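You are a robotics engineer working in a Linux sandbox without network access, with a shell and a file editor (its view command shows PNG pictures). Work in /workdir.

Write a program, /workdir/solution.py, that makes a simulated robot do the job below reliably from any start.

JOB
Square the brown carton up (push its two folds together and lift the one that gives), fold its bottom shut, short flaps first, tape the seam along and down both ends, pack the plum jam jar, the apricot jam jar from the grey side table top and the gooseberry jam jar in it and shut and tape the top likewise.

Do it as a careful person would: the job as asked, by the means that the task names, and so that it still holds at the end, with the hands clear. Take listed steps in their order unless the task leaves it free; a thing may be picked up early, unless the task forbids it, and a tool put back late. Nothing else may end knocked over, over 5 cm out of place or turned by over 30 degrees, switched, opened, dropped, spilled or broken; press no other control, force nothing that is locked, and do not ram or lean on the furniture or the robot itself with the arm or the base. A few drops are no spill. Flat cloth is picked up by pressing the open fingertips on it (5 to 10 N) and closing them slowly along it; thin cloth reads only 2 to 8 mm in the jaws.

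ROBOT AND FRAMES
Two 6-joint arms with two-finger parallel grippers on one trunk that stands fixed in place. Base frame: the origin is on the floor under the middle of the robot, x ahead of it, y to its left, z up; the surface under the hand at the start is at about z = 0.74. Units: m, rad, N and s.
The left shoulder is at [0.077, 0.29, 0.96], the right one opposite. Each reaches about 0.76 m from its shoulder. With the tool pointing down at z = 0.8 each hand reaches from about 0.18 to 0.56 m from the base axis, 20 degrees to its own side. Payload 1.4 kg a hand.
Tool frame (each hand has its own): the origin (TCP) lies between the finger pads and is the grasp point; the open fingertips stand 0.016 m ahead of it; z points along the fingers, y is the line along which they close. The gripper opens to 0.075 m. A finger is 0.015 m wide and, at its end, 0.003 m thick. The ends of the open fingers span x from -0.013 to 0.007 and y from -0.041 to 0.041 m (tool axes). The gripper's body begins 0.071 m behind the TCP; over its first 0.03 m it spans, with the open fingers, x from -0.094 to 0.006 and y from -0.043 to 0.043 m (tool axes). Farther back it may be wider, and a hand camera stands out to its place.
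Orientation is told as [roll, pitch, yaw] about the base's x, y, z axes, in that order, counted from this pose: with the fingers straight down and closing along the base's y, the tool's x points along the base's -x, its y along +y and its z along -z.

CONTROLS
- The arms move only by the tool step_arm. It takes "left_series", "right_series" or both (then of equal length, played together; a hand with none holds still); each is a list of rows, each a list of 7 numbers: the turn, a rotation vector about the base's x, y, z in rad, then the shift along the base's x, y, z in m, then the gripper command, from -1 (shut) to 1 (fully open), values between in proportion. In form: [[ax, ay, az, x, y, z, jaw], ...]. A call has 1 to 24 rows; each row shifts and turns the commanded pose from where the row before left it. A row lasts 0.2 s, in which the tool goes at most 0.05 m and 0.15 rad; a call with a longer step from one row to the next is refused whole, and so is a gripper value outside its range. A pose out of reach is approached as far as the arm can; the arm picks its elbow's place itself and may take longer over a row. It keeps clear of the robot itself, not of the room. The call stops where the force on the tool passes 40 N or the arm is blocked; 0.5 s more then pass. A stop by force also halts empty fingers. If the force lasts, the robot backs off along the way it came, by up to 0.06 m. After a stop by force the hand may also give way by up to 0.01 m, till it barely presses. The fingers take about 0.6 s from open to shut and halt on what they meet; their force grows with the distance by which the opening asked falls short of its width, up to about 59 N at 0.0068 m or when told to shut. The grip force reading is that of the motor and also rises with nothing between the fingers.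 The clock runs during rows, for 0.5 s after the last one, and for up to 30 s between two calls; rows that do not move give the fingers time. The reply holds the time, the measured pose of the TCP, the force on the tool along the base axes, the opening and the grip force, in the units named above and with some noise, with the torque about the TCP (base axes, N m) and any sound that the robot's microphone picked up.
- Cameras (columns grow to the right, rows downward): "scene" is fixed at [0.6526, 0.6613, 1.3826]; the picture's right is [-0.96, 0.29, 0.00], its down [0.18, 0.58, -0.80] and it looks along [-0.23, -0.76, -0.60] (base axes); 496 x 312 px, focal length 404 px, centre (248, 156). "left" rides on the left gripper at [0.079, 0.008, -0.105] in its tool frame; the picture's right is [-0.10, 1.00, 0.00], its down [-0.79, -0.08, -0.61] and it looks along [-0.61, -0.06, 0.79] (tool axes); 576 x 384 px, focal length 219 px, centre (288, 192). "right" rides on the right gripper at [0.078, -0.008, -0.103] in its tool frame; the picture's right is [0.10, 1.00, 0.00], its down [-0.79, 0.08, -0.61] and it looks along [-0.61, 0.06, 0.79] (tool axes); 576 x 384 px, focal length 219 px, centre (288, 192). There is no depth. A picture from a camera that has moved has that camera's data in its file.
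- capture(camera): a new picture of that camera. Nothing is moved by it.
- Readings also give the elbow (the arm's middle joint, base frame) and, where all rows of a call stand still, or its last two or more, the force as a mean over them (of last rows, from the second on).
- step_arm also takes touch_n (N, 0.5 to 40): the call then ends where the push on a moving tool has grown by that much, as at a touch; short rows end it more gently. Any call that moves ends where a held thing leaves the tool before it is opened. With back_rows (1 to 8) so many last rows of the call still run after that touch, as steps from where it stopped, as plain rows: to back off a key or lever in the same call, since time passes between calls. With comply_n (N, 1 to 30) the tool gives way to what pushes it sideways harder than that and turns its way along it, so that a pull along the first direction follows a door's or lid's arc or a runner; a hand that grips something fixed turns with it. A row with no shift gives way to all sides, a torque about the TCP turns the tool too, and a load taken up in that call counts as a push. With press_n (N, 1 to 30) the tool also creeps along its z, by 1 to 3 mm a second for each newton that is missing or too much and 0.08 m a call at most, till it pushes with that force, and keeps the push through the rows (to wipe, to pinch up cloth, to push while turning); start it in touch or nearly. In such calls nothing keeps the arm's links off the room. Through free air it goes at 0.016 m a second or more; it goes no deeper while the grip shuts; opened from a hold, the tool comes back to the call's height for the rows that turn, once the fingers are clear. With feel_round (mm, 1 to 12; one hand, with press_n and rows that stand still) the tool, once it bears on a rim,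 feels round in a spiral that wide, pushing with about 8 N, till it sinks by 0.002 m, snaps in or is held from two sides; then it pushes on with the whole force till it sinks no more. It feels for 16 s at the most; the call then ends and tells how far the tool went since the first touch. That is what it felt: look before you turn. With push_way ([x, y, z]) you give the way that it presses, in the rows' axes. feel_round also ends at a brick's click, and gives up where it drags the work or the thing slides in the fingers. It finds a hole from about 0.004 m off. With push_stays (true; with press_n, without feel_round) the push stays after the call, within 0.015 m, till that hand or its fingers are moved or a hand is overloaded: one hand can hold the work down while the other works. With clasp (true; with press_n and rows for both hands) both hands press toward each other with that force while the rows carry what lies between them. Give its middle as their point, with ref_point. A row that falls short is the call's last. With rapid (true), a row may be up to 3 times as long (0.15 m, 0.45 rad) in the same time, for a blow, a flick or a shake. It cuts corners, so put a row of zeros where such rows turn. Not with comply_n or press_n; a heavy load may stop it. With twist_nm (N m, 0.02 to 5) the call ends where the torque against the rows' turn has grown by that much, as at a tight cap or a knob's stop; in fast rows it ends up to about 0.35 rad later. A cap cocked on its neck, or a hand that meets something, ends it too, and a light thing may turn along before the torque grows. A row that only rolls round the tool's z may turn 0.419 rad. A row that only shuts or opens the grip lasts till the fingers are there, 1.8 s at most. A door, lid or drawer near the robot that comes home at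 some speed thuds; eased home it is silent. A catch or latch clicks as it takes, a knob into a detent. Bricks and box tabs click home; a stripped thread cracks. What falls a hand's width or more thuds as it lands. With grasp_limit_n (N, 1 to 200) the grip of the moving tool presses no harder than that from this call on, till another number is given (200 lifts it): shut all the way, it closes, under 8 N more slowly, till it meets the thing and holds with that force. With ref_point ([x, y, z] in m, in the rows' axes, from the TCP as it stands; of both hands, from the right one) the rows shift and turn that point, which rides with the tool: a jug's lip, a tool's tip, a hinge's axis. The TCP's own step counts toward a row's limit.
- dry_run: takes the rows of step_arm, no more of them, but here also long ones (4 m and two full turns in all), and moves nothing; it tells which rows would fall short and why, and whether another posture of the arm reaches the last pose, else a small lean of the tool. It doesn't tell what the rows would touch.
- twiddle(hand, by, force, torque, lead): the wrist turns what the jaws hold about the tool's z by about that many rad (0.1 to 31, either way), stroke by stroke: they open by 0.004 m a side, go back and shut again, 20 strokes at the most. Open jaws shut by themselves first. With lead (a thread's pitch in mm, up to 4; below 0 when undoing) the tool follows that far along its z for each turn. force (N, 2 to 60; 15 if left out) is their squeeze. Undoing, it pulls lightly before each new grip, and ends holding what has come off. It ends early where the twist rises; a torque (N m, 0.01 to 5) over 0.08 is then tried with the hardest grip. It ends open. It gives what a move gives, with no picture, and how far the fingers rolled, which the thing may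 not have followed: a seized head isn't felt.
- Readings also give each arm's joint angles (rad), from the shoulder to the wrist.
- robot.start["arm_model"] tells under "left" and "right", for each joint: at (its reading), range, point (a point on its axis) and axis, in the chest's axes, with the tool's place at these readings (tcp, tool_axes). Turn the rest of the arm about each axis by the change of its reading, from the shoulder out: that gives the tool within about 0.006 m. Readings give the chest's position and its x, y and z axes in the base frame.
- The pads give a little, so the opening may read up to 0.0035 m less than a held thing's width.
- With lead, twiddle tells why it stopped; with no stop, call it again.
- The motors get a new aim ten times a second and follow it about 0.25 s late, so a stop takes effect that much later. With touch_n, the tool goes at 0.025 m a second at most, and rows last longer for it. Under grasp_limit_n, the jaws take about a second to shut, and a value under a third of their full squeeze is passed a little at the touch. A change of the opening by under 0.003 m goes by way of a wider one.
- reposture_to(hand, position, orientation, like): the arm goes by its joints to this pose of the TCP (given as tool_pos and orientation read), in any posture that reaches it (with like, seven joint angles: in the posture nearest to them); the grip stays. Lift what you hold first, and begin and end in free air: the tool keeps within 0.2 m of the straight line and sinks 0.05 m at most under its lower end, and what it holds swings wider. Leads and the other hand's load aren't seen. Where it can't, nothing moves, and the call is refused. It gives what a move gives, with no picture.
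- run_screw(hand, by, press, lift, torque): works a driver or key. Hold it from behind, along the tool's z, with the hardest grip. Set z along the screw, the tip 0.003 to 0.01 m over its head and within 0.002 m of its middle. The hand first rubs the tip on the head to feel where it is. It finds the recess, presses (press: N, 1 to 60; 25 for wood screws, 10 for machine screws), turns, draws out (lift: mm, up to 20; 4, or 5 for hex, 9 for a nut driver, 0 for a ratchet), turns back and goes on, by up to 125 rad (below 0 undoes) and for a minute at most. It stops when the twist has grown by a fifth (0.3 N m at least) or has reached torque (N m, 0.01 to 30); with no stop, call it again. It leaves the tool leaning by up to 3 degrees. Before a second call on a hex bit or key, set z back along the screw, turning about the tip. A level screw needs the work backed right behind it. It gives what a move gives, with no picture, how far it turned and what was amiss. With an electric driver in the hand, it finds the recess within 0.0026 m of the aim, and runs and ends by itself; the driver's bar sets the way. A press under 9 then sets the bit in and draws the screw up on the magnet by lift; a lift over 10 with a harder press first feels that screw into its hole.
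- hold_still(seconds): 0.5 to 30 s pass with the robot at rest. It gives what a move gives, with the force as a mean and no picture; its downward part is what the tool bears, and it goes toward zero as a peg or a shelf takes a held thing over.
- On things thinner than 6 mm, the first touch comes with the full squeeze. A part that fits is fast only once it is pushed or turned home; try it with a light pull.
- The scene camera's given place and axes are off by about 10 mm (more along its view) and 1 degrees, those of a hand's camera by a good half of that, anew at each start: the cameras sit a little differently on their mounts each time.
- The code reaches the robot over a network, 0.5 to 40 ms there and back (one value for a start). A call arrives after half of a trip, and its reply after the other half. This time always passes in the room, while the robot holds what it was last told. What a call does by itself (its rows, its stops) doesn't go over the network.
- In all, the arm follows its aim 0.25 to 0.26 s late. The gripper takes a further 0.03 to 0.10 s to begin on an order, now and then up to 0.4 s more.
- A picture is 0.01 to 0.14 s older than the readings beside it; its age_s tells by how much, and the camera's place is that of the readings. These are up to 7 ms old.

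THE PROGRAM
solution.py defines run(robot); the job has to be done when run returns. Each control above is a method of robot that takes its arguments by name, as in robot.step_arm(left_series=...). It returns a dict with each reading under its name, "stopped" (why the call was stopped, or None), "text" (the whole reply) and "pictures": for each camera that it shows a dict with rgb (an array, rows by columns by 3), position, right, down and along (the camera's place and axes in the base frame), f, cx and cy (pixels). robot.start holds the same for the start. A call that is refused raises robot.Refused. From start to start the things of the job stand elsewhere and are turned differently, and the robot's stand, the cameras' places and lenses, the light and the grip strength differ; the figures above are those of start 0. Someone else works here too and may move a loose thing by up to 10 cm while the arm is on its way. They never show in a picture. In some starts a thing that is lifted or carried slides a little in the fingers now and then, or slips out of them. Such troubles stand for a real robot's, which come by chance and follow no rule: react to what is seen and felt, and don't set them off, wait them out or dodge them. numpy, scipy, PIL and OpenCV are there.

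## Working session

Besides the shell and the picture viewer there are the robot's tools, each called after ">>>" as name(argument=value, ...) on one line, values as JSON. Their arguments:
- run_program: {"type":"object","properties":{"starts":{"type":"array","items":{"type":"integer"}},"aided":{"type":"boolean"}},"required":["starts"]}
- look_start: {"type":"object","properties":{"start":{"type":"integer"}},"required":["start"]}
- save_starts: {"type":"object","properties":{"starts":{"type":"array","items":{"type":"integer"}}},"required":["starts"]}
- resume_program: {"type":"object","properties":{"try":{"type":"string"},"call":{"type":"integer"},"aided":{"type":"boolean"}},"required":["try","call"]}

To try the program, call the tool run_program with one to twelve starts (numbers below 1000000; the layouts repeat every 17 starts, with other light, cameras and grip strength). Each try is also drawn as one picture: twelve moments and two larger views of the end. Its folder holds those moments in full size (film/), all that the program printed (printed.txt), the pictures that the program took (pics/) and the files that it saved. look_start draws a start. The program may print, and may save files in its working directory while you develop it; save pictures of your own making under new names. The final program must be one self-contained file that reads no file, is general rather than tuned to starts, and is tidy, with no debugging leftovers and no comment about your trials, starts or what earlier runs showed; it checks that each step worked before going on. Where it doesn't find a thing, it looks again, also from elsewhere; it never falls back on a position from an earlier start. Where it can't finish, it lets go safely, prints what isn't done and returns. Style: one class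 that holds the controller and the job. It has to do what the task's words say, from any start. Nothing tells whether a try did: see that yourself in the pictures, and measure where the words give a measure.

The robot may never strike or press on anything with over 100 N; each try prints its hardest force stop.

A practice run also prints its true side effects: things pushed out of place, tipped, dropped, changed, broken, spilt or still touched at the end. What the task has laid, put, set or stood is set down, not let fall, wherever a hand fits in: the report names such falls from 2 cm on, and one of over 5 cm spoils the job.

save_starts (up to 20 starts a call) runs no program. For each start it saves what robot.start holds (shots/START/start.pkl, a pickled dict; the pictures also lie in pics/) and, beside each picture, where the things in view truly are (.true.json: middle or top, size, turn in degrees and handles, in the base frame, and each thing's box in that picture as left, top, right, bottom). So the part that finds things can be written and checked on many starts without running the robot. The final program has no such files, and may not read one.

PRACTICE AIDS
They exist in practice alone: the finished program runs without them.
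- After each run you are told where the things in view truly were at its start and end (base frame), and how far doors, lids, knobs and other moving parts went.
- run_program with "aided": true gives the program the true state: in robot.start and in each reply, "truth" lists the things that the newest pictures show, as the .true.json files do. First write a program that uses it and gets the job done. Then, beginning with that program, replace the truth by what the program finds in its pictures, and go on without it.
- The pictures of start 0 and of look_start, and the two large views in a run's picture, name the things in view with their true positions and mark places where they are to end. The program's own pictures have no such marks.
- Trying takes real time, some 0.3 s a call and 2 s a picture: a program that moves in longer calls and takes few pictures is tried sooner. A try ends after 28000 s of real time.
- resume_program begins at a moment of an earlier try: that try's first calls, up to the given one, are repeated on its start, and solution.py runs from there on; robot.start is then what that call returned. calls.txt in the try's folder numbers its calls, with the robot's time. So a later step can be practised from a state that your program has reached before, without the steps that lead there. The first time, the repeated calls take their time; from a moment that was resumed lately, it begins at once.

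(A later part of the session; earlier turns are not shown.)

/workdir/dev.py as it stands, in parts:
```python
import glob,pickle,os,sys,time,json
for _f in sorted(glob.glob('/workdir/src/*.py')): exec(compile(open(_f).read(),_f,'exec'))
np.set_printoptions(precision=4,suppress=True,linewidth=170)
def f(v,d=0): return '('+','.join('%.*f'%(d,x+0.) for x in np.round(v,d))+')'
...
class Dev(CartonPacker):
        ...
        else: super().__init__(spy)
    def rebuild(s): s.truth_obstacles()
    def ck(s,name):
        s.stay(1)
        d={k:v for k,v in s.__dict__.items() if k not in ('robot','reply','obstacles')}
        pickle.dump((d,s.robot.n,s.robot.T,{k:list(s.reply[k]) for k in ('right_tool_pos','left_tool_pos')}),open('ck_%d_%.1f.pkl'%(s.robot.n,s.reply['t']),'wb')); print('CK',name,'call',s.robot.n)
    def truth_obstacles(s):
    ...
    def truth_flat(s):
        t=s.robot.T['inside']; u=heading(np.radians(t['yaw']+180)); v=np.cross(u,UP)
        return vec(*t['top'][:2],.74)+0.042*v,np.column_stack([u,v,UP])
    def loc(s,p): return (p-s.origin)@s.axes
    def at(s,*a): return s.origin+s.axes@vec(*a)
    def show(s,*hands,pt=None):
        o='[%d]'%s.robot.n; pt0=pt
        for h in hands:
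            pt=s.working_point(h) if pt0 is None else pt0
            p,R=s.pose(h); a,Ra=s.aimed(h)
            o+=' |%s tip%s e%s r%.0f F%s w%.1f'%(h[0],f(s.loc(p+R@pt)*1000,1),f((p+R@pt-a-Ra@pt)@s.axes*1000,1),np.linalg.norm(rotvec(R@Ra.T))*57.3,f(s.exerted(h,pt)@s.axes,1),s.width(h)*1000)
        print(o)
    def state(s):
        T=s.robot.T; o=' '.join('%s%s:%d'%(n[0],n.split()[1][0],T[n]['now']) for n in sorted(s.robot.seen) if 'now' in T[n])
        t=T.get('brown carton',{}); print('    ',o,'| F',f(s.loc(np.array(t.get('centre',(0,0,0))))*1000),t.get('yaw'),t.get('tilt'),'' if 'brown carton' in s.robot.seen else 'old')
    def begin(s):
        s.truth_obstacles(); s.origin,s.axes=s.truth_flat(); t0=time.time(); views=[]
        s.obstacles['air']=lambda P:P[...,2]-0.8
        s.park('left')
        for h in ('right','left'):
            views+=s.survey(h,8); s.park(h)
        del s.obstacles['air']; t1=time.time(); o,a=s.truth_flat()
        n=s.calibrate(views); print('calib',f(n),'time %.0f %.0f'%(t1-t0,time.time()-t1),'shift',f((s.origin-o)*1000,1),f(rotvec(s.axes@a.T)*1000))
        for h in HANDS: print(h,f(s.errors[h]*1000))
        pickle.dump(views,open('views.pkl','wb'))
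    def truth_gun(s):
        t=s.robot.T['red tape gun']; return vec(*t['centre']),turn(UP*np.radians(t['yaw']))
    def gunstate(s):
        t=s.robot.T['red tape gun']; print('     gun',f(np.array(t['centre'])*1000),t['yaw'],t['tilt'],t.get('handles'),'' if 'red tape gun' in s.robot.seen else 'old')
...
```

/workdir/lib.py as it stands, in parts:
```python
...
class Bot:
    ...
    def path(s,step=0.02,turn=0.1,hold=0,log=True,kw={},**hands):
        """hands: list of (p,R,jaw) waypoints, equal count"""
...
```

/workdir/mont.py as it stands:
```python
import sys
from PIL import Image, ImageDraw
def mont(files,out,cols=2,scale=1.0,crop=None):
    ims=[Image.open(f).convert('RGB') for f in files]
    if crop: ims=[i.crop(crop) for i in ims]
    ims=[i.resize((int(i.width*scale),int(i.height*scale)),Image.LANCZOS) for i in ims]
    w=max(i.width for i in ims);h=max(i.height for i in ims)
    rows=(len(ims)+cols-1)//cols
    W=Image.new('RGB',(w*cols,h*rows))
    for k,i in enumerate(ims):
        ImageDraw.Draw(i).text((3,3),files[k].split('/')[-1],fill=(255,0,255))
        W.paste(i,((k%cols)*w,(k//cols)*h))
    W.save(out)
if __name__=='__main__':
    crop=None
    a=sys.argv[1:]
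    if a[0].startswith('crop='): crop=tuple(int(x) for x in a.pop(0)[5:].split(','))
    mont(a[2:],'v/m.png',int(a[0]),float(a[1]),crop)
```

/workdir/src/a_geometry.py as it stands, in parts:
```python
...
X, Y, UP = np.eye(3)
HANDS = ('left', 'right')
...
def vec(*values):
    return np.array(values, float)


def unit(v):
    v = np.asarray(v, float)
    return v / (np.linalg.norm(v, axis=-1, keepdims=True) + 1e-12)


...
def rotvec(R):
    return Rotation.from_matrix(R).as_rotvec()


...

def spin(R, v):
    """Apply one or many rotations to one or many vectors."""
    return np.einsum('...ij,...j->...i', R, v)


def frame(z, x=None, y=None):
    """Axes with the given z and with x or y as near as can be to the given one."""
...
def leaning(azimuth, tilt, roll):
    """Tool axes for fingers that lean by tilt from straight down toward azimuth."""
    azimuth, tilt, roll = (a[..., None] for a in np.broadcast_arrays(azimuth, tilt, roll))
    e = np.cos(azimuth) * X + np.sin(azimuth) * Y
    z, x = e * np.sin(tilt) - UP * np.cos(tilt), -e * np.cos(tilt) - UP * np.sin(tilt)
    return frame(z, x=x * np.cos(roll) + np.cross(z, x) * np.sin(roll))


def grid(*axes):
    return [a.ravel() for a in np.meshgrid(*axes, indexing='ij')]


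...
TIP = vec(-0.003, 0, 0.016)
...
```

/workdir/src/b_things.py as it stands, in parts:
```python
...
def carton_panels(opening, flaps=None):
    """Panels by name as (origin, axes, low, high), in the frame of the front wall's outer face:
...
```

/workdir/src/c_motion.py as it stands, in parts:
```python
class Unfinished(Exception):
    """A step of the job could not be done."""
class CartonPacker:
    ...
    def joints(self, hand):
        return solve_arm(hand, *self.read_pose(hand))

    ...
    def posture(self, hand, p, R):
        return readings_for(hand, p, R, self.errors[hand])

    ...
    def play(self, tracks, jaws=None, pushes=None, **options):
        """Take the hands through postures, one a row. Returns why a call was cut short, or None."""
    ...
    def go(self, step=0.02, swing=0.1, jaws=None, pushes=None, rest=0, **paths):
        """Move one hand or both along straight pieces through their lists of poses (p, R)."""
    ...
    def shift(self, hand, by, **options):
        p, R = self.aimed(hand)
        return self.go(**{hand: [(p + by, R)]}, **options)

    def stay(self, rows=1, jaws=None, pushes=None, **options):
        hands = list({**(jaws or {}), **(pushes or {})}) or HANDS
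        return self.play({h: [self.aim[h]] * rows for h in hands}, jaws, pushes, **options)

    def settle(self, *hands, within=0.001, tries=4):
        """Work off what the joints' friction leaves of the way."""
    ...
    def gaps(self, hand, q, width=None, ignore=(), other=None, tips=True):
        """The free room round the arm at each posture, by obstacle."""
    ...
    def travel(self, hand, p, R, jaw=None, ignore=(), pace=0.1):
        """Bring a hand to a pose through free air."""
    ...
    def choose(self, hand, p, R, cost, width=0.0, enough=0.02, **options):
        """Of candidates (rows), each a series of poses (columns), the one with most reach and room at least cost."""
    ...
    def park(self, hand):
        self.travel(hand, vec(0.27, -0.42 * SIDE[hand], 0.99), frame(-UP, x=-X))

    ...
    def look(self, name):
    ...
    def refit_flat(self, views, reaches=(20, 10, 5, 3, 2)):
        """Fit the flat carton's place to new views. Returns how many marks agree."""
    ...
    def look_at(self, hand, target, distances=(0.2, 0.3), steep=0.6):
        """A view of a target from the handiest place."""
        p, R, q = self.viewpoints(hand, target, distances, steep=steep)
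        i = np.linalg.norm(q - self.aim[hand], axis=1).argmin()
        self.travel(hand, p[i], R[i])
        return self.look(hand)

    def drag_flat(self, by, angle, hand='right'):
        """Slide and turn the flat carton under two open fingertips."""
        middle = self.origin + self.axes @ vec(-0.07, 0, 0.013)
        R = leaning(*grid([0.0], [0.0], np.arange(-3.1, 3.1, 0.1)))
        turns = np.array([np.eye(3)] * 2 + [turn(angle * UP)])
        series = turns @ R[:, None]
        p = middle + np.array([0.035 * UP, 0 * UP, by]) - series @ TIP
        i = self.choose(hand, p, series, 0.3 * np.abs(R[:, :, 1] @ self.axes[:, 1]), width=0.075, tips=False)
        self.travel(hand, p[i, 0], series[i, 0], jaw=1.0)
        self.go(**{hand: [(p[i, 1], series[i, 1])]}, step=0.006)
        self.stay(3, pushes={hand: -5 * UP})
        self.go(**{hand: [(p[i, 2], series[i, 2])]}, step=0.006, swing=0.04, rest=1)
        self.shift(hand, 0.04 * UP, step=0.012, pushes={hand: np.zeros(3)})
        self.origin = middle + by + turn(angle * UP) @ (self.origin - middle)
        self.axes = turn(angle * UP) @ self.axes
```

>>> resume_program(try="025_start2", call=114, aided=true)

```text
start 2: the program ran to its end; ended at 243 s after 27 calls; force stops 0; side effects: jam tape gun is still touched; picture: runs/027_start2/film.png
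truly, at the start (base frame, m): plum jam jar middle [0.383, 0.275, 0.771], turned 109.0 degrees; brown carton inside top [0.395, 0.121, 0.813], turned -103.0 degrees; apricot jam jar middle [0.593, 0.385, 0.771], turned 123.0 degrees; gooseberry jam jar middle [0.34, 0.402, 0.771], turned 23.0 degrees; brown carton back bottom flap middle [0.323, -0.006, 0.751], turned to 0.0 degrees (shut 90.0, open 0.0); brown carton right bottom flap middle [0.32, -0.036, 0.744], turned to -0.0 degrees (shut 90.0, open 0.0); brown carton back wall middle [0.404, -0.025, 0.751], turned to 178.0 degrees (shut 90.0, open 0.0); brown carton right wall middle [0.398, -0.055, 0.744], turned to 2.0 degrees (shut 90.0, open 0.0); brown carton front bottom flap middle [0.355, 0.13, 0.742], turned to 0.0 degrees (shut 90.0, open 0.0); brown carton left bottom flap middle [0.365, 0.158, 0.748], turned to 0.0 degrees (shut 90.0, open 0.0); brown carton back top flap middle [0.486, -0.044, 0.751], turned to 0.0 degrees (shut 90.0, open 0.0); brown carton right top flap middle [0.475, -0.073, 0.744], turned to -0.0 degrees (shut 90.0, open 0.0); brown carton left wall middle [0.443, 0.14, 0.748], turned to 2.0 degrees (shut 90.0, open 0.0); brown carton front top flap middle [0.518, 0.092, 0.742], turned to 0.0 degrees (shut 90.0, open 0.0); brown carton left top flap middle [0.521, 0.122, 0.748], turned to 0.0 degrees (shut 90.0, open 0.0); red tape gun middle [0.439, -0.239, 0.769], turned 8.0 degrees
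truly, at the end (base frame, m): apricot jam jar middle [0.593, 0.385, 0.771], turned 123.0 degrees; gooseberry jam jar middle [0.34, 0.402, 0.771], turned 23.0 degrees; red tape gun middle [0.326, -0.099, 0.859], turned 88.0 degrees; brown carton right bottom flap middle [0.32, -0.037, 0.744], turned to -0.0 degrees (shut 90.0, open 0.0); brown carton back wall middle [0.405, -0.025, 0.751], turned to 178.0 degrees (shut 90.0, open 0.0); brown carton back bottom flap middle [0.323, -0.007, 0.751], turned to 0.0 degrees (shut 90.0, open 0.0); brown carton right top flap middle [0.476, -0.071, 0.744], turned to -0.0 degrees (shut 90.0, open 0.0); brown carton back top flap middle [0.487, -0.043, 0.751], turned to 0.0 degrees (shut 90.0, open 0.0); brown carton left bottom flap middle [0.363, 0.158, 0.748], turned to 0.0 degrees (shut 90.0, open 0.0); dish cloth middle [0.07, 0.719, 0.915], its own corners [[0.038, 0.695, 0.901], [0.091, 0.643, 0.903], [0.173, 0.76, 0.901], [-0.041, 0.786, 0.901]], 39% lying open; carton leaflet middle [0.681, 0.099, 0.873], turned -85.0 degrees
truly, parts that move: brown carton back bottom flap turns from 90 (shut) to 0 (open) degrees: 0 at the start, 0 to 0 on the way, 0 at the end; brown carton right bottom flap turns from 90 (shut) to 0 (open) degrees: -0 at the start, -0 to -0 on the way, -0 at the end; brown carton back wall turns from 90 (shut) to 0 (open) degrees: 178 at the start, 178 to 178 on the way, 178 at the end; brown carton right wall turns from 90 (shut) to 0 (open) degrees: 2 at the start, 2 to 2 on the way, 2 at the end; brown carton front bottom flap turns from 90 (shut) to 0 (open) degrees: 0 at the start, 0 to 0.1 on the way, 0.1 at the end; brown carton left bottom flap turns from 90 (shut) to 0 (open) degrees: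 0 at the start, 0 to 0 on the way, 0 at the end; brown carton back top flap turns from 90 (shut) to 0 (open) degrees: 0 at the start, 0 to 0 on the way, 0 at the end; brown carton right top flap turns from 90 (shut) to 0 (open) degrees: -0 at the start, -0 to -0 on the way, -0 at the end
from (0.12,0.26,0.96)
     gun (326,-98,860) 88.0 0 [[0.34, -0.192, 0.86]] 
from (0.93,0.02,0.36)
     gun (326,-99,859) 88.0 0 [[0.34, -0.193, 0.86]] 
from (0.26,0.91,0.33)
     gun (326,-99,859) 88.0 1 [[0.34, -0.193, 0.86]] 
from (0.83,-0.36,0.43)
     gun (326,-99,859) 88.0 1 [[0.34, -0.193, 0.86]]
```

```bash
cd /workdir; python3 mont.py crop=100,0,476,230 2 1.9 $(ls runs/027_start2/pics/*left.png | tail -4)
```

```text
(no output)
```

View /workdir/v/m.png

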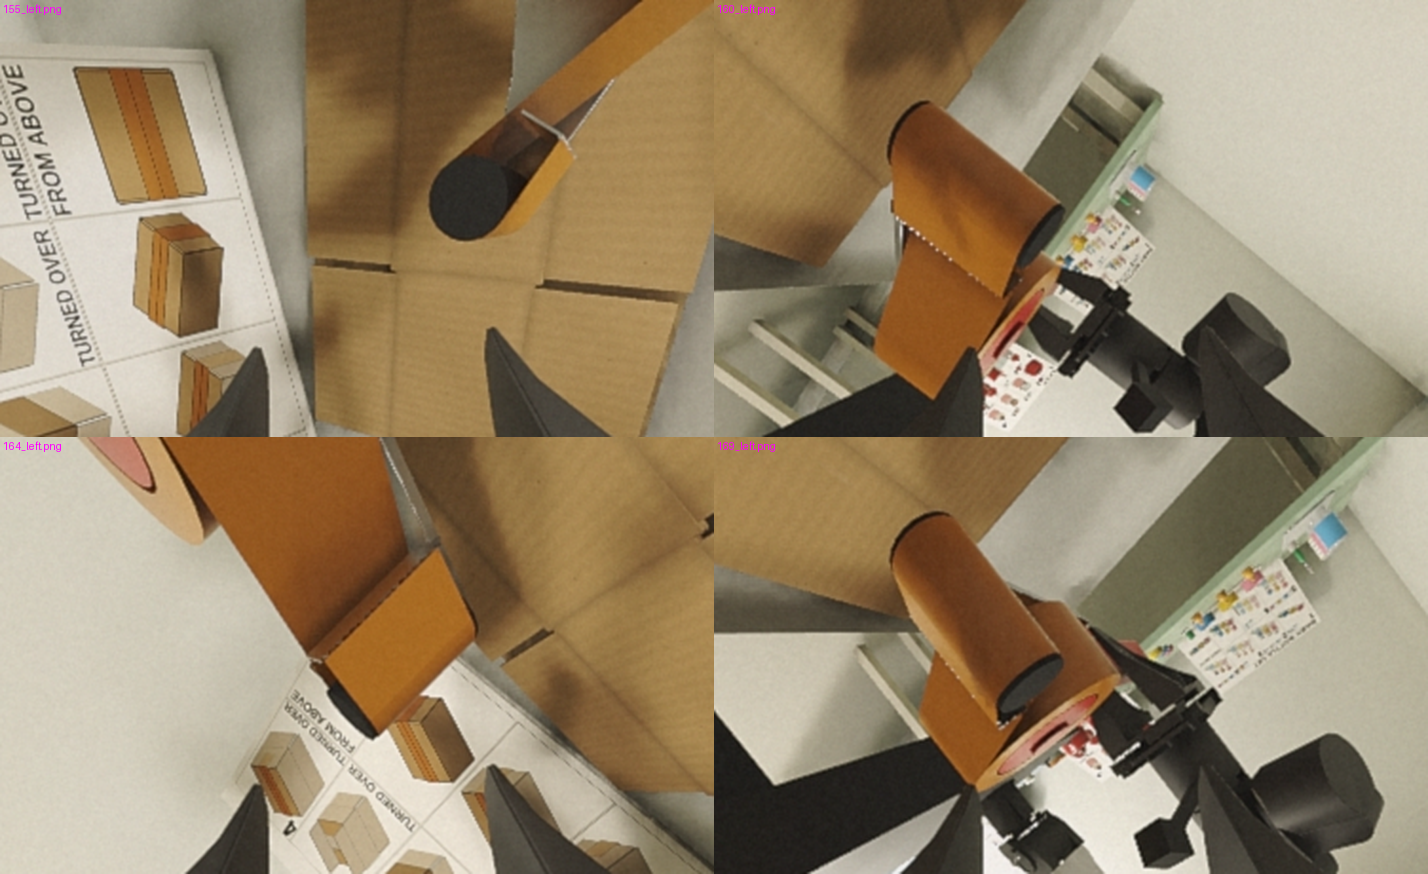

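```bash
cd /workdir; cat > solution.py <<'EOF'
import sys; sys.path.insert(0,'/workdir')
from dev import *
ROLLER=vec(0.142,-0.05,0)
def run(robot):
    s=Dev(robot); h='right'; u,v=s.axes[:,0],s.axes[:,1]
    grip=vec(-0.042,-0.018,-0.006); A=np.diag([1.,-1,-1]); roller=A@(ROLLER-grip); s.held[h]['point']=roller
    def pose(at,alpha,d=u):
        e=np.cross(d,UP); Xg=-(np.cos(alpha)*d+np.sin(alpha)*UP); R=frame(-e,x=Xg)@A.T
        return at-R@roller,R
    def rep(): s.show(h)
    def stroke(p0,d,al,F=5,L=0.06):
        s.travel(h,*pose(p0+0.03*UP,al,d))
        s.go(right=[pose(p0,al,d)],step=0.005); s.stay(10,pushes={h:-F*UP}); rep()
        for k in (1,2):
            s.go(right=[pose(p0+d*L*k/2,al,d)],step=0.005); rep()
        s.stay(4,pushes={h:0*UP}); s.go(right=[pose(p0+d*(L+0.03)+0.03*UP,al,d)],step=0.005); rep(); s.look('scene'); s.gunstate()
    s.shift('left',0.1*UP,pushes={'left':0*UP}); s.park('left')
    stroke(s.at(-0.22,0,0.025),u,0.7)
    stroke(s.at(-0.22,0,0.025),u,1.9)
    stroke(s.at(0.03,0.01,0.023),-v,0.8)
    stroke(s.at(0.03,0.01,0.023),-v,1.5)
    s.look_at('left',s.at(0.03,0,0))
EOF
```

```text
(no output)
```

>>> resume_program(try="025_start2", call=114, aided=true)

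```text
start 2: the program crashed; ended at 212 s after 11 calls; force stops 0; side effects: jam tape gun is still touched; picture: runs/028_start2/film.png
truly, at the start (base frame, m): plum jam jar middle [0.383, 0.275, 0.771], turned 109.0 degrees; brown carton inside top [0.395, 0.121, 0.813], turned -103.0 degrees; apricot jam jar middle [0.593, 0.385, 0.771], turned 123.0 degrees; gooseberry jam jar middle [0.34, 0.402, 0.771], turned 23.0 degrees; brown carton back bottom flap middle [0.323, -0.006, 0.751], turned to 0.0 degrees (shut 90.0, open 0.0); brown carton right bottom flap middle [0.32, -0.036, 0.744], turned to -0.0 degrees (shut 90.0, open 0.0); brown carton back wall middle [0.404, -0.025, 0.751], turned to 178.0 degrees (shut 90.0, open 0.0); brown carton right wall middle [0.398, -0.055, 0.744], turned to 2.0 degrees (shut 90.0, open 0.0); brown carton front bottom flap middle [0.355, 0.13, 0.742], turned to 0.0 degrees (shut 90.0, open 0.0); brown carton left bottom flap middle [0.365, 0.158, 0.748], turned to 0.0 degrees (shut 90.0, open 0.0); brown carton back top flap middle [0.486, -0.044, 0.751], turned to 0.0 degrees (shut 90.0, open 0.0); brown carton right top flap middle [0.475, -0.073, 0.744], turned to -0.0 degrees (shut 90.0, open 0.0); brown carton left wall middle [0.443, 0.14, 0.748], turned to 2.0 degrees (shut 90.0, open 0.0); brown carton front top flap middle [0.518, 0.092, 0.742], turned to 0.0 degrees (shut 90.0, open 0.0); brown carton left top flap middle [0.521, 0.122, 0.748], turned to 0.0 degrees (shut 90.0, open 0.0); red tape gun middle [0.439, -0.239, 0.769], turned 8.0 degrees
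truly, at the end (base frame, m): brown carton middle [0.435, 0.112, 0.742], turned -102.0 degrees; plum jam jar middle [0.383, 0.275, 0.771], turned 109.0 degrees; brown carton inside top [0.394, 0.121, 0.813], turned -102.0 degrees; apricot jam jar middle [0.593, 0.385, 0.771], turned 123.0 degrees; gooseberry jam jar middle [0.34, 0.402, 0.771], turned 23.0 degrees; red tape gun middle [0.364, -0.19, 0.914], turned 77.0 degrees; brown carton right top flap middle [0.476, -0.071, 0.744], turned to 0.0 degrees (shut 90.0, open 0.0); brown carton back wall middle [0.405, -0.025, 0.751], turned to 178.0 degrees (shut 90.0, open 0.0); brown carton right bottom flap middle [0.32, -0.037, 0.744], turned to 0.0 degrees (shut 90.0, open 0.0); brown carton back top flap middle [0.487, -0.043, 0.751], turned to 0.0 degrees (shut 90.0, open 0.0); brown carton back bottom flap middle [0.323, -0.007, 0.751], turned to 0.0 degrees (shut 90.0, open 0.0); dish cloth middle [0.07, 0.719, 0.915], its own corners [[0.038, 0.695, 0.901], [0.091, 0.643, 0.903], [0.173, 0.76, 0.901], [-0.041, 0.786, 0.901]], 39% lying open; brown carton left bottom flap middle [0.363, 0.158, 0.748], turned to 0.0 degrees (shut 90.0, open 0.0); brown carton front top flap middle [0.517, 0.094, 0.742], turned to 0.0 degrees (shut 90.0, open 0.0); brown carton front bottom flap middle [0.353, 0.13, 0.742], turned to 0.1 degrees (shut 90.0, open 0.0); brown carton left wall middle [0.441, 0.141, 0.748], turned to 2.0 degrees (shut 90.0, open 0.0)
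truly, parts that move: brown carton back bottom flap turns from 90 (shut) to 0 (open) degrees: 0 at the start, 0 to 0 on the way, 0 at the end; brown carton right bottom flap turns from 90 (shut) to 0 (open) degrees: -0 at the start, -0 to -0 on the way, 0 at the end; brown carton back wall turns from 90 (shut) to 0 (open) degrees: 178 at the start, 178 to 178 on the way, 178 at the end; brown carton right wall turns from 90 (shut) to 0 (open) degrees: 2 at the start, 2 to 2 on the way, 2 at the end; brown carton front bottom flap turns from 90 (shut) to 0 (open) degrees: 0 at the start, 0 to 0.1 on the way, 0.1 at the end; brown carton left bottom flap turns from 90 (shut) to 0 (open) degrees: 0 at the start, 0 to 0 on the way, 0 at the end; brown carton back top flap turns from 90 (shut) to 0 (open) degrees: 0 at the start, 0 to 0 on the way, 0 at the end; brown carton right top flap turns from 90 (shut) to 0 (open) degrees: -0 at the start, -0 to -0 on the way, 0 at the end
[119] |r tip(-221.3,1.3,21.3) e(-1.3,1.3,-3.7) r1 F(0.5,-1.3,-3.5) w21.8
[120] |r tip(-196.0,-1.1,22.1) e(-6.0,-1.1,-2.9) r1 F(0.7,-0.6,-3.5) w21.8
[121] |r tip(-167.7,-0.8,23.2) e(-7.7,-0.8,-1.8) r2 F(0.6,-0.5,-4.5) w21.8
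[123] |r tip(-130.3,1.4,56.5) e(-0.3,1.4,1.5) r1 F(-0.3,-0.5,-0.8) w21.8
     gun (424,60,924) -102.0 90 [[0.441, 0.141, 0.97]] 
Traceback (most recent call last):
  File "solution.py", line 19, in run
    stroke(s.at(-0.22,0,0.025),u,1.9)
    ~~~~~~^^^^^^^^^^^^^^^^^^^^^^^^^^^
  File "solution.py", line 13, in stroke
    s.go(right=[pose(p0,al,d)],step=0.005); s.stay(10,pushes={h:-F*UP}); rep()
    ~~~~^^^^^^^^^^^^^^^^^^^^^^^^^^^^^^^^^^
  File "/workdir/src/c_motion.py", line 120, in go
    raise Unfinished(f'the {h} arm does not reach that far')
dev.Unfinished: the right arm does not reach that far
```

```bash
cd /workdir; sed -i '/s.at(-0.22,0,0.025),u,0.7/d; /s.at(-0.22,0,0.025),u,1.9/d' solution.py; sed -i 's/^    s.look_at/    stroke(s.at(-0.1,0,0.025),u,1.95)\n    s.travel(h,*pose(s.at(-0.2,0,0.08),1.4)); s.look_at/' solution.py; cp $(ls runs/028_start2/pics/*scene.png | tail -1) v/a40.png
```

```text
(no output)
```

>>> resume_program(try="025_start2", call=114, aided=true)

```text
start 2: the program ran to its end; ended at 244 s after 30 calls; force stops 0; side effects: jam tape gun is still touched; picture: runs/029_start2/film.png
truly, at the start (base frame, m): plum jam jar middle [0.383, 0.275, 0.771], turned 109.0 degrees; brown carton inside top [0.395, 0.121, 0.813], turned -103.0 degrees; apricot jam jar middle [0.593, 0.385, 0.771], turned 123.0 degrees; gooseberry jam jar middle [0.34, 0.402, 0.771], turned 23.0 degrees; brown carton back bottom flap middle [0.323, -0.006, 0.751], turned to 0.0 degrees (shut 90.0, open 0.0); brown carton right bottom flap middle [0.32, -0.036, 0.744], turned to -0.0 degrees (shut 90.0, open 0.0); brown carton back wall middle [0.404, -0.025, 0.751], turned to 178.0 degrees (shut 90.0, open 0.0); brown carton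 right wall middle [0.398, -0.055, 0.744], turned to 2.0 degrees (shut 90.0, open 0.0); brown carton front bottom flap middle [0.355, 0.13, 0.742], turned to 0.0 degrees (shut 90.0, open 0.0); brown carton left bottom flap middle [0.365, 0.158, 0.748], turned to 0.0 degrees (shut 90.0, open 0.0); brown carton back top flap middle [0.486, -0.044, 0.751], turned to 0.0 degrees (shut 90.0, open 0.0); brown carton right top flap middle [0.475, -0.073, 0.744], turned to -0.0 degrees (shut 90.0, open 0.0); brown carton left wall middle [0.443, 0.14, 0.748], turned to 2.0 degrees (shut 90.0, open 0.0); brown carton front top flap middle [0.518, 0.092, 0.742], turned to 0.0 degrees (shut 90.0, open 0.0); brown carton left top flap middle [0.521, 0.122, 0.748], turned to 0.0 degrees (shut 90.0, open 0.0); red tape gun middle [0.439, -0.239, 0.769], turned 8.0 degrees
truly, at the end (base frame, m): brown carton middle [0.435, 0.112, 0.742], turned -102.0 degrees; plum jam jar middle [0.383, 0.275, 0.771], turned 109.0 degrees; brown carton inside top [0.394, 0.121, 0.813], turned -102.0 degrees; apricot jam jar middle [0.593, 0.385, 0.771], turned 123.0 degrees; gooseberry jam jar middle [0.34, 0.402, 0.771], turned 23.0 degrees; red tape gun middle [0.384, -0.106, 0.957], turned -96.0 degrees; brown carton left wall middle [0.441, 0.141, 0.748], turned to 2.0 degrees (shut 90.0, open 0.0); brown carton left top flap middle [0.519, 0.124, 0.748], turned to 0.0 degrees (shut 90.0, open 0.0); brown carton left bottom flap middle [0.363, 0.158, 0.748], turned to 0.0 degrees (shut 90.0, open 0.0); brown carton front top flap middle [0.517, 0.094, 0.742], turned to 0.0 degrees (shut 90.0, open 0.0); brown carton front bottom flap middle [0.353, 0.13, 0.742], turned to 0.1 degrees (shut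 90.0, open 0.0); brown carton back wall middle [0.405, -0.025, 0.751], turned to 178.0 degrees (shut 90.0, open 0.0); carton leaflet middle [0.681, 0.099, 0.873], turned -85.0 degrees; brown carton right wall middle [0.398, -0.055, 0.744], turned to 2.0 degrees (shut 90.0, open 0.0); brown carton back top flap middle [0.487, -0.043, 0.751], turned to 0.0 degrees (shut 90.0, open 0.0); brown carton right top flap middle [0.476, -0.071, 0.744], turned to -0.0 degrees (shut 90.0, open 0.0)
truly, parts that move: brown carton back bottom flap turns from 90 (shut) to 0 (open) degrees: 0 at the start, 0 to 0 on the way, 0 at the end; brown carton right bottom flap turns from 90 (shut) to 0 (open) degrees: -0 at the start, -0 to -0 on the way, -0 at the end; brown carton back wall turns from 90 (shut) to 0 (open) degrees: 178 at the start, 178 to 178 on the way, 178 at the end; brown carton right wall turns from 90 (shut) to 0 (open) degrees: 2 at the start, 2 to 2 on the way, 2 at the end; brown carton front bottom flap turns from 90 (shut) to 0 (open) degrees: 0 at the start, 0 to 0.1 on the way, 0.1 at the end; brown carton left bottom flap turns from 90 (shut) to 0 (open) degrees: 0 at the start, 0 to 0 on the way, 0 at the end; brown carton back top flap turns from 90 (shut) to 0 (open) degrees: 0 at the start, 0 to 0 on the way, 0 at the end; brown carton right top flap turns from 90 (shut) to 0 (open) degrees: -0 at the start, -0 to -0 on the way, -0 at the end
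[119] |r tip(32.4,8.8,25.9) e(2.4,-1.2,2.9) r1 F(-1.3,-0.5,-4.5) w21.8
[120] |r tip(29.1,-15.6,27.0) e(-0.9,4.4,3.9) r1 F(-1.0,-1.1,-4.2) w21.8
[121] |r tip(29.4,-43.6,27.1) e(-0.6,6.4,4.1) r1 F(-1.7,-1.5,-4.0) w21.8
[123] |r tip(28.5,-81.4,52.1) e(-1.5,-1.4,-0.9) r0 F(0.7,0.3,-0.2) w21.8
     gun (306,172,919) -12.0 90 [[0.231, 0.188, 0.975]] 
[127] |r tip(33.1,11.9,28.1) e(3.1,1.9,5.0) r1 F(0.7,0.2,-6.5) w21.8
[128] |r tip(32.1,-13.8,28.7) e(2.1,6.2,5.7) r1 F(1.5,-0.2,-6.5) w21.8
[129] |r tip(32.4,-42.9,28.5) e(2.4,7.2,5.5) r1 F(2.0,-0.3,-6.8) w21.8
[131] |r tip(28.3,-81.1,51.4) e(-1.7,-1.1,-1.6) r0 F(1.2,0.1,-1.2) w21.8
     gun (403,148,927) 5.0 91 [[0.381, 0.152, 1.019]] 
[135] |r tip(-97.0,-1.0,27.5) e(3.0,-1.0,2.5) r1 F(-0.3,0.1,-5.3) w21.8
[136] |r tip(-70.2,1.0,27.3) e(-0.2,1.0,2.3) r1 F(-0.2,-0.4,-5.0) w21.8
[137] |r tip(-39.7,-0.3,27.1) e(0.3,-0.3,2.1) r1 F(-0.4,-0.4,-4.8) w21.8
[139] |r tip(-7.8,-0.9,55.2) e(2.2,-0.9,0.2) r1 F(1.3,1.5,-1.8) w21.8
     gun (412,10,899) 74.0 91 [[0.405, -0.008, 0.992]]
```

```bash
cd /workdir; python3 mont.py 3 1.0 v/a40.png $(ls runs/029_start2/pics/*.png | tail -4)
```

```text
(no output)
```

View /workdir/v/m.png

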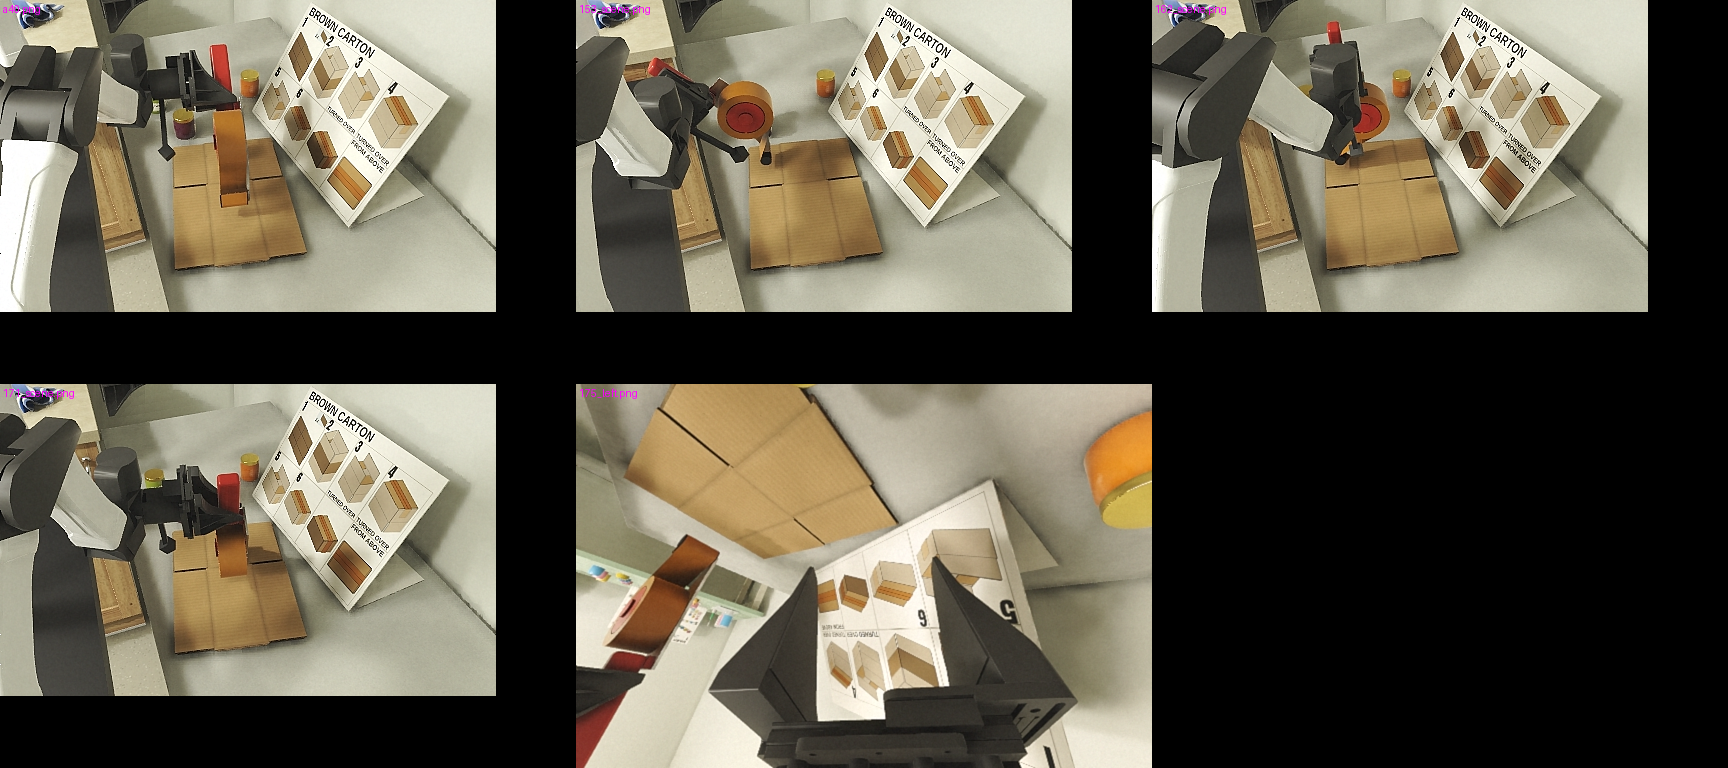

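```bash
cd /workdir; cat > src/d_carton.py <<'EOF'

    # ------------------------------------------------------------ squaring and turning the carton

    def at(self, *local):
        return self.origin + self.axes @ vec(*local)

    def square_up(self, hold=20):
        """Hold the lower layer by its flap, lift the free fold and push it toward the other one till past square."""
        u, v = self.axes[:, 0], self.axes[:, 1]
        angles = np.radians([2, 6, 12, 20, 30, 45, 60, 75, 90, 105, 120, 137])
        radii = np.interp(angles, np.radians([20, 60]), [0.134, 0.125])
        arc = np.stack([-LONG / 2 - radii * np.cos(angles) - CARD * np.sin(angles), 0 * angles,
                        CARD + radii * np.sin(angles) - CARD * np.cos(angles)], 1)
        arc = np.vstack([(-0.249, 0, 0.035), (-0.249, 0, 0.005), arc])
        azimuth, tilt, roll, across = grid(bearing(u) + np.arange(-0.6, 0.61, 0.1), np.arange(0.3, 1.0, 0.05),
                                           (-np.pi / 2, np.pi / 2), np.arange(-0.09, -0.035, 0.01))
        R = leaning(azimuth, tilt, roll)
        tip = TIP - np.sign(R[:, 2, 1, None]) * Y * 0.0315
        offset = across[:, None] * v - 0.01 * np.abs(R[:, :, 0] @ u)[:, None] * u - spin(R, tip)
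        hook = self.origin + arc @ self.axes.T + offset[:, None]
        cost = 0.5 * np.abs(azimuth - bearing(u)) + np.abs(tilt - 0.6) + 10 * np.abs(across + 0.07)
        i = self.choose('right', hook, R[:, None], cost, width=0.06, tips=False, ignore=['carton'], enough=0.015)
        if i is None:
            raise Unfinished('the free fold is out of reach')
        hook = [(p, R[i]) for p in hook[i]]
        self.travel('right', *hook[0], jaw=0.6)

        azimuth, tilt, roll = grid(bearing(v) + np.arange(-0.5, 0.51, 0.05), np.arange(0.5, 1.2, 0.05), (-np.pi / 2, np.pi / 2))
        R = leaning(azimuth, tilt, roll)
        edge = self.at(-0.02, -0.114, 0.0115) - 0.01 * np.abs(R[:, :, 0] @ v)[:, None] * v - R @ TIP
        pin = edge[:, None] + np.array([0.03 * UP - 0.008 * v, -0.008 * v, 0.002 * v, 0.005 * v - 0.007 * UP])
        i = self.choose('left', pin[:, :3], R[:, None], np.abs(azimuth - bearing(v)) + np.abs(tilt - 0.9),
                        tips=False, ignore=['carton'], enough=0.003)
        if i is None:
            raise Unfinished('the lower flap is out of reach')
        pin = [(p, R[i]) for p in pin[i]]
        self.travel('left', *pin[0], jaw=-1.0)
        self.go(left=pin[1:2], right=hook[1:2], step=0.008)
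        self.settle(*HANDS, within=0.0007)
        self.go(left=pin[2:], step=0.002)
        self.stay(3, pushes={'left': -6 * UP})
        self.go(right=hook[2:7], step=0.004)
        self.go(right=hook[7:], step=0.01, pushes={'right': 1.0 * u})
        self.robot.hold_still(seconds=hold)
        self.go(right=hook[-2:7:-1], step=0.015, pushes={'right': np.zeros(3)})
        self.shift('right', -0.02 * u + 0.02 * UP)
        self.shift('left', -0.03 * v + 0.02 * UP, step=0.008, pushes={'left': np.zeros(3)})
        self.opening = np.pi / 2
EOF
python3 - <<'EOF'
s=open('/workdir/src/a_geometry.py').read()
s=s.replace("def spin(R, v):","def bearing(v):\n    return np.arctan2(v[..., 1], v[..., 0])\n\n\ndef spin(R, v):")
open('/workdir/src/a_geometry.py','w').write(s)
s=open('/workdir/dev.py').read()
s=s.replace("for _f in sorted(glob.glob('/workdir/src/*.py')): exec(compile(open(_f).read(),_f,'exec'))","open('/workdir/all.py','w').write(''.join(open(_f).read() for _f in sorted(glob.glob('/workdir/src/*.py'))))\nexec(compile(open('/workdir/all.py').read(),'/workdir/all.py','exec'))")
s=s.replace("    def at(s,*a): return s.origin+s.axes@vec(*a)\n","")
s=s.replace("        pickle.dump(views,open('views.pkl','wb'))\n","""        s.gauge=(s.axes@a.T,s.origin-s.axes@a.T@o)
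    def cal(s,p): return s.gauge[0]@np.array(p,float)+s.gauge[1]
    def truth_carton(s):
        \"\"\"Carton pose, opening and flaps from the newest true state.\"\"\"
        T=s.robot.T; names=[n for n in s.robot.seen if n.endswith(('flap','wall')) or n=='brown carton']
        key=lambda n:'front' if n=='brown carton' else n.split()[0] if n.endswith('wall') else tuple(n.split()[:2])
        for n in names:
            if n.endswith('flap'): s.flaps[key(n)]=np.radians(T[n]['now'])
            if n.endswith('wall'): s.opening=np.radians(180-T[n]['now'] if 'back' in n else T[n]['now'])
        P=carton_panels(s.opening,s.flaps); a=[];b=[]
        for n in names:
            o,A,lo,hi=P[key(n)]; a.append(o+A@(lo+hi)/2); b.append(s.cal(T[n]['centre']))
        a,b=np.array(a),np.array(b); U,S,V=np.linalg.svd((b-b.mean(0)).T@(a-a.mean(0))); M=U@np.diag([1,1,-np.linalg.det(U@V)])@V
        o=b.mean(0)-M@a.mean(0); print('     truth',len(a),'res %.1f'%(np.abs(a@M.T+o-b).max()*1000),'moved',f((o-s.origin)*1000),f(rotvec(M@s.axes.T)*57.3,1),'open %.1f'%np.degrees(s.opening),' '.join('%s%s:%d'%(k[0][0],k[1][0],np.degrees(x)) for k,x in s.flaps.items() if abs(x)>0.03))
        s.origin,s.axes=o,M
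""")
open('/workdir/dev.py','w').write(s)
EOF
cat > solution.py <<'EOF'
import sys; sys.path.insert(0,'/workdir')
from dev import *
def run(robot):
    s=Dev(robot); o,a=s.truth_flat(); s.gauge=(s.axes@a.T,s.origin-s.axes@a.T@o); u,v=s.axes[:,0],s.axes[:,1]
    s.drag_flat(-0.065*u+0.0*v,0.0); o=s.origin
    print(s.refit_flat([s.look_at('right',s.at(-0.07,0,0))]),f(s.loc(o)*1000,1)); s.state(); s.truth_obstacles(); s.ck('dragged')
    s.square_up(); s.look('scene'); s.truth_carton(); s.park('left'); s.ck('squared')
EOF
```

```text
(no output)
```

>>> resume_program(try="024_start2", call=57, aided=true)

```text
start 2: the program crashed; ended at 183 s after 26 calls; force stops 0; side effects: none; picture: runs/030_start2/film.png
truly, at the start (base frame, m): plum jam jar middle [0.383, 0.275, 0.771], turned 109.0 degrees; brown carton inside top [0.395, 0.121, 0.813], turned -103.0 degrees; apricot jam jar middle [0.593, 0.385, 0.771], turned 123.0 degrees; gooseberry jam jar middle [0.34, 0.402, 0.771], turned 23.0 degrees; brown carton back bottom flap middle [0.323, -0.006, 0.751], turned to 0.0 degrees (shut 90.0, open 0.0); brown carton right bottom flap middle [0.32, -0.036, 0.744], turned to -0.0 degrees (shut 90.0, open 0.0); brown carton back wall middle [0.404, -0.025, 0.751], turned to 178.0 degrees (shut 90.0, open 0.0); brown carton right wall middle [0.398, -0.055, 0.744], turned to 2.0 degrees (shut 90.0, open 0.0); brown carton front bottom flap middle [0.355, 0.13, 0.742], turned to 0.0 degrees (shut 90.0, open 0.0); brown carton left bottom flap middle [0.365, 0.158, 0.748], turned to 0.0 degrees (shut 90.0, open 0.0); brown carton back top flap middle [0.486, -0.044, 0.751], turned to 0.0 degrees (shut 90.0, open 0.0); brown carton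 right top flap middle [0.475, -0.073, 0.744], turned to -0.0 degrees (shut 90.0, open 0.0); brown carton left wall middle [0.443, 0.14, 0.748], turned to 2.0 degrees (shut 90.0, open 0.0); brown carton front top flap middle [0.518, 0.092, 0.742], turned to 0.0 degrees (shut 90.0, open 0.0); brown carton left top flap middle [0.521, 0.122, 0.748], turned to 0.0 degrees (shut 90.0, open 0.0); red tape gun middle [0.439, -0.239, 0.769], turned 8.0 degrees
truly, at the end (base frame, m): plum jam jar middle [0.383, 0.275, 0.771], turned 109.0 degrees; brown carton inside top [0.376, 0.086, 0.814], turned -99.0 degrees; apricot jam jar middle [0.593, 0.385, 0.771], turned 123.0 degrees; gooseberry jam jar middle [0.34, 0.402, 0.771], turned 23.0 degrees; brown carton front bottom flap middle [0.334, 0.092, 0.742], turned to -0.1 degrees (shut 90.0, open 0.0); brown carton left bottom flap middle [0.343, 0.121, 0.748], turned to 0.4 degrees (shut 90.0, open 0.0); brown carton back bottom flap middle [0.314, -0.046, 0.751], turned to 0.0 degrees (shut 90.0, open 0.0); brown carton left wall middle [0.422, 0.109, 0.748], turned to 2.0 degrees (shut 90.0, open 0.0); brown carton right bottom flap middle [0.313, -0.077, 0.744], turned to 0.1 degrees (shut 90.0, open 0.0); brown carton back wall middle [0.396, -0.059, 0.751], turned to 178.0 degrees (shut 90.0, open 0.0); brown carton right wall middle [0.392, -0.089, 0.744], turned to 2.0 degrees (shut 90.0, open 0.0); brown carton front top flap middle [0.5, 0.067, 0.742], turned to 0.0 degrees (shut 90.0, open 0.0); brown carton left top flap middle [0.501, 0.097, 0.748], turned to 0.0 degrees (shut 90.0, open 0.0); brown carton back top flap middle [0.479, -0.072, 0.75], turned to 0.0 degrees (shut 90.0, open 0.0); red tape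 gun middle [0.439, -0.24, 0.769], turned 8.0 degrees; carton leaflet middle [0.681, 0.099, 0.873], turned -85.0 degrees
truly, parts that move: brown carton back bottom flap turns from 90 (shut) to 0 (open) degrees: 0 at the start, 0 to 0 on the way, 0 at the end; brown carton right bottom flap turns from 90 (shut) to 0 (open) degrees: -0 at the start, -0 to 0.1 on the way, 0.1 at the end; brown carton back wall turns from 90 (shut) to 0 (open) degrees: 178 at the start, 178 to 178 on the way, 178 at the end; brown carton right wall turns from 90 (shut) to 0 (open) degrees: 2 at the start, 2 to 2 on the way, 2 at the end; brown carton front bottom flap turns from 90 (shut) to 0 (open) degrees: 0 at the start, -0.1 to 0 on the way, -0.1 at the end; brown carton left bottom flap turns from 90 (shut) to 0 (open) degrees: 0 at the start, 0 to 0.4 on the way, 0.4 at the end; brown carton back top flap turns from 90 (shut) to 0 (open) degrees: 0 at the start, 0 to 0 on the way, 0 at the end; brown carton right top flap turns from 90 (shut) to 0 (open) degrees: -0 at the start, -0 to 0.1 on the way, 0 at the end
62 (-28.8,8.4,0.0)
     bb:0 bt:0 bw:178 fb:0 ft:0 lb:0 lt:0 lw:2 rb:0 rt:0 rw:2 | F (45,17,2) -103.0 0 old
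CK dragged call 66
   [78] right hand out of reach, approached as far as the arm can: row 1 (row 1: the arm would meet the other arm; short by 0.009 m and 0.0 rad)
   [80] right hand out of reach, approached as far as the arm can: row 1 (row 1: the arm would meet the other arm; short by 0.005 m and 0.035 rad)
     truth 10 res 1.2 moved (0,1,0) (0.1,0.1,-0.8) open 2.0 
Traceback (most recent call last):
  File "solution.py", line 7, in run
    s.square_up(); s.look('scene'); s.truth_carton(); s.park('left'); s.ck('squared')
                                                      ~~~~~~^^^^^^^^
  File "/workdir/all.py", line 565, in park
    self.travel(hand, vec(0.27, -0.42 * SIDE[hand], 0.99), frame(-UP, x=-X))
    ~~~~~~~~~~~^^^^^^^^^^^^^^^^^^^^^^^^^^^^^^^^^^^^^^^^^^^^^^^^^^^^^^^^^^^^^
  File "/workdir/all.py", line 538, in travel
    raise Unfinished(f'the {hand} arm finds no free way')
dev.Unfinished: the left arm finds no free way
```

```bash
cd /workdir; python3 - <<'EOF'
s=open('/workdir/src/d_carton.py').read()
a=s.index("        angles = np.radians([2, 6"); b=s.index("        azimuth, tilt, roll = grid(bearing(v)"); c=s.index("        self.travel('left', *pin[0]")
hook=s[a:b]; pin=s[b:c]
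hook=hook.replace("enough=0.015)","enough=0.015,\n                        other=self.posture('left', *pin[-1]))").replace("np.arange(-0.09, -0.035, 0.01)","np.arange(-0.07, -0.025, 0.01)").replace("across + 0.07","across + 0.06")
pin=pin.replace("ignore=['carton']","ignore=['carton', 'arm']")
s=s[:a]+pin+"\n"+hook.rstrip()+"\n"+s[c:]
open('/workdir/src/d_carton.py','w').write(s)
s=open('/workdir/dev.py').read()
s=s.replace("    def rebuild(s)","""    def play(s,tracks,*a,**k):
        why=super().play(tracks,*a,**k)
        if why:
            for h in tracks: print('      gaps',h,{n:int(g*1000) for n,g in s.gaps(h,s.joints(h),other=s.joints(OTHER[h])).items() if g<0.05},f(s.joints(h),2))
        return why
    def rebuild(s)""")
open('/workdir/dev.py','w').write(s)
s=open('/workdir/src/c_motion.py').read()
s=s.replace("""        self.go(**{hand: [(p[i, 2], series[i, 2])]}, step=0.006, swing=0.04, rest=1)
""","""        self.stay(2, pushes={hand: -4 * UP + 2.5 * unit(by)})
        self.go(**{hand: [(p[i, 2], series[i, 2])]}, step=0.006, swing=0.04, rest=1); self.show(hand)
""").replace("self.stay(3, pushes={hand: -5 * UP})","self.stay(2, pushes={hand: -4 * UP}); self.show(hand)")
open('/workdir/src/c_motion.py','w').write(s)
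EOF
sed -i 's/s.drag_flat(-0.065/s.drag_flat(-0.075/' solution.py
```

```text
(no output)
```

>>> resume_program(try="024_start2", call=57, aided=true)

```text
start 2: the program ran to its end; ended at 194 s after 29 calls; force stops 0; side effects: none; picture: runs/031_start2/film.png
truly, at the start (base frame, m): plum jam jar middle [0.383, 0.275, 0.771], turned 109.0 degrees; brown carton inside top [0.395, 0.121, 0.813], turned -103.0 degrees; apricot jam jar middle [0.593, 0.385, 0.771], turned 123.0 degrees; gooseberry jam jar middle [0.34, 0.402, 0.771], turned 23.0 degrees; brown carton back bottom flap middle [0.323, -0.006, 0.751], turned to 0.0 degrees (shut 90.0, open 0.0); brown carton right bottom flap middle [0.32, -0.036, 0.744], turned to -0.0 degrees (shut 90.0, open 0.0); brown carton back wall middle [0.404, -0.025, 0.751], turned to 178.0 degrees (shut 90.0, open 0.0); brown carton right wall middle [0.398, -0.055, 0.744], turned to 2.0 degrees (shut 90.0, open 0.0); brown carton front bottom flap middle [0.355, 0.13, 0.742], turned to 0.0 degrees (shut 90.0, open 0.0); brown carton left bottom flap middle [0.365, 0.158, 0.748], turned to 0.0 degrees (shut 90.0, open 0.0); brown carton back top flap middle [0.486, -0.044, 0.751], turned to 0.0 degrees (shut 90.0, open 0.0); brown carton right top flap middle [0.475, -0.073, 0.744], turned to -0.0 degrees (shut 90.0, open 0.0); brown carton left wall middle [0.443, 0.14, 0.748], turned to 2.0 degrees (shut 90.0, open 0.0); brown carton front top flap middle [0.518, 0.092, 0.742], turned to 0.0 degrees (shut 90.0, open 0.0); brown carton left top flap middle [0.521, 0.122, 0.748], turned to 0.0 degrees (shut 90.0, open 0.0); red tape gun middle [0.439, -0.239, 0.769], turned 8.0 degrees
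truly, at the end (base frame, m): plum jam jar middle [0.383, 0.275, 0.771], turned 109.0 degrees; brown carton inside top [0.369, 0.05, 0.814], turned -94.0 degrees; apricot jam jar middle [0.593, 0.385, 0.771], turned 123.0 degrees; gooseberry jam jar middle [0.34, 0.402, 0.771], turned 23.0 degrees; brown carton back bottom flap middle [0.317, -0.087, 0.751], turned to 0.0 degrees (shut 90.0, open 0.0); brown carton back wall middle [0.401, -0.093, 0.751], turned to 178.0 degrees (shut 90.0, open 0.0); brown carton right bottom flap middle [0.319, -0.117, 0.744], turned to -0.0 degrees (shut 90.0, open 0.0); brown carton right wall middle [0.398, -0.123, 0.744], turned to 2.0 degrees (shut 90.0, open 0.0); brown carton back top flap middle [0.484, -0.099, 0.751], turned to 0.0 degrees (shut 90.0, open 0.0); red tape gun middle [0.44, -0.258, 0.769], turned -5.0 degrees; brown carton front bottom flap middle [0.328, 0.053, 0.742], turned to -0.1 degrees (shut 90.0, open 0.0); brown carton left bottom flap middle [0.334, 0.083, 0.748], turned to 0.4 degrees (shut 90.0, open 0.0); brown carton left wall middle [0.414, 0.076, 0.748], turned to 2.0 degrees (shut 90.0, open 0.0); brown carton front top flap middle [0.495, 0.04, 0.742], turned to 0.1 degrees (shut 90.0, open 0.0); brown carton left top flap middle [0.493, 0.07, 0.748], turned to 0.0 degrees (shut 90.0, open 0.0); dish cloth middle [0.07, 0.719, 0.915], its own corners [[0.038, 0.695, 0.901], [0.091, 0.643, 0.903], [0.173, 0.76, 0.901], [-0.041, 0.786, 0.901]], 39% lying open
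truly, parts that move: brown carton back bottom flap turns from 90 (shut) to 0 (open) degrees: 0 at the start, 0 to 0 on the way, 0 at the end; brown carton right bottom flap turns from 90 (shut) to 0 (open) degrees: -0 at the start, -0 to -0 on the way, -0 at the end; brown carton back wall turns from 90 (shut) to 0 (open) degrees: 178 at the start, 178 to 178 on the way, 178 at the end; brown carton right wall turns from 90 (shut) to 0 (open) degrees: 2 at the start, 2 to 2 on the way, 2 at the end; brown carton front bottom flap turns from 90 (shut) to 0 (open) degrees: 0 at the start, -0.1 to 0 on the way, -0.1 at the end; brown carton left bottom flap turns from 90 (shut) to 0 (open) degrees: 0 at the start, 0 to 0.5 on the way, 0.4 at the end; brown carton back top flap turns from 90 (shut) to 0 (open) degrees: 0 at the start, 0 to 0 on the way, 0 at the end; brown carton right top flap turns from 90 (shut) to 0 (open) degrees: -0 at the start, -0 to 0.1 on the way, 0.1 at the end
[60] |r tip(-69.7,-2.2,11.2) e(0.4,-2.1,-1.8) r0 F(-0.4,0.1,-2.8) w74.9
[62] |r tip(-145.6,-1.7,12.0) e(-0.6,-1.7,-1.1) r1 F(-2.4,0.1,-3.7) w75.0
50 (-5.7,7.5,0.0)
     bb:0 bt:0 bw:178 fb:0 ft:0 lb:0 lt:0 lw:2 | F (77,23,2) -103.0 0 old
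CK dragged call 67
     truth 10 res 0.9 moved (-1,2,0) (0.0,0.0,-0.4) open 2.0 
CK squared call 86
```

```bash
cd /workdir; ls runs/031_start2/film; python3 mont.py 4 0.7 $(ls runs/031_start2/film/*.png | sed -n '3,10p')
```

```text
00_98s.png
01_118s.png
02_125s.png
03_125s.png
04_132s.png
05_143s.png
06_151s.png
07_161s.png
08_183s.png
09_183s.png
10_189s.png
11_194s.png
```

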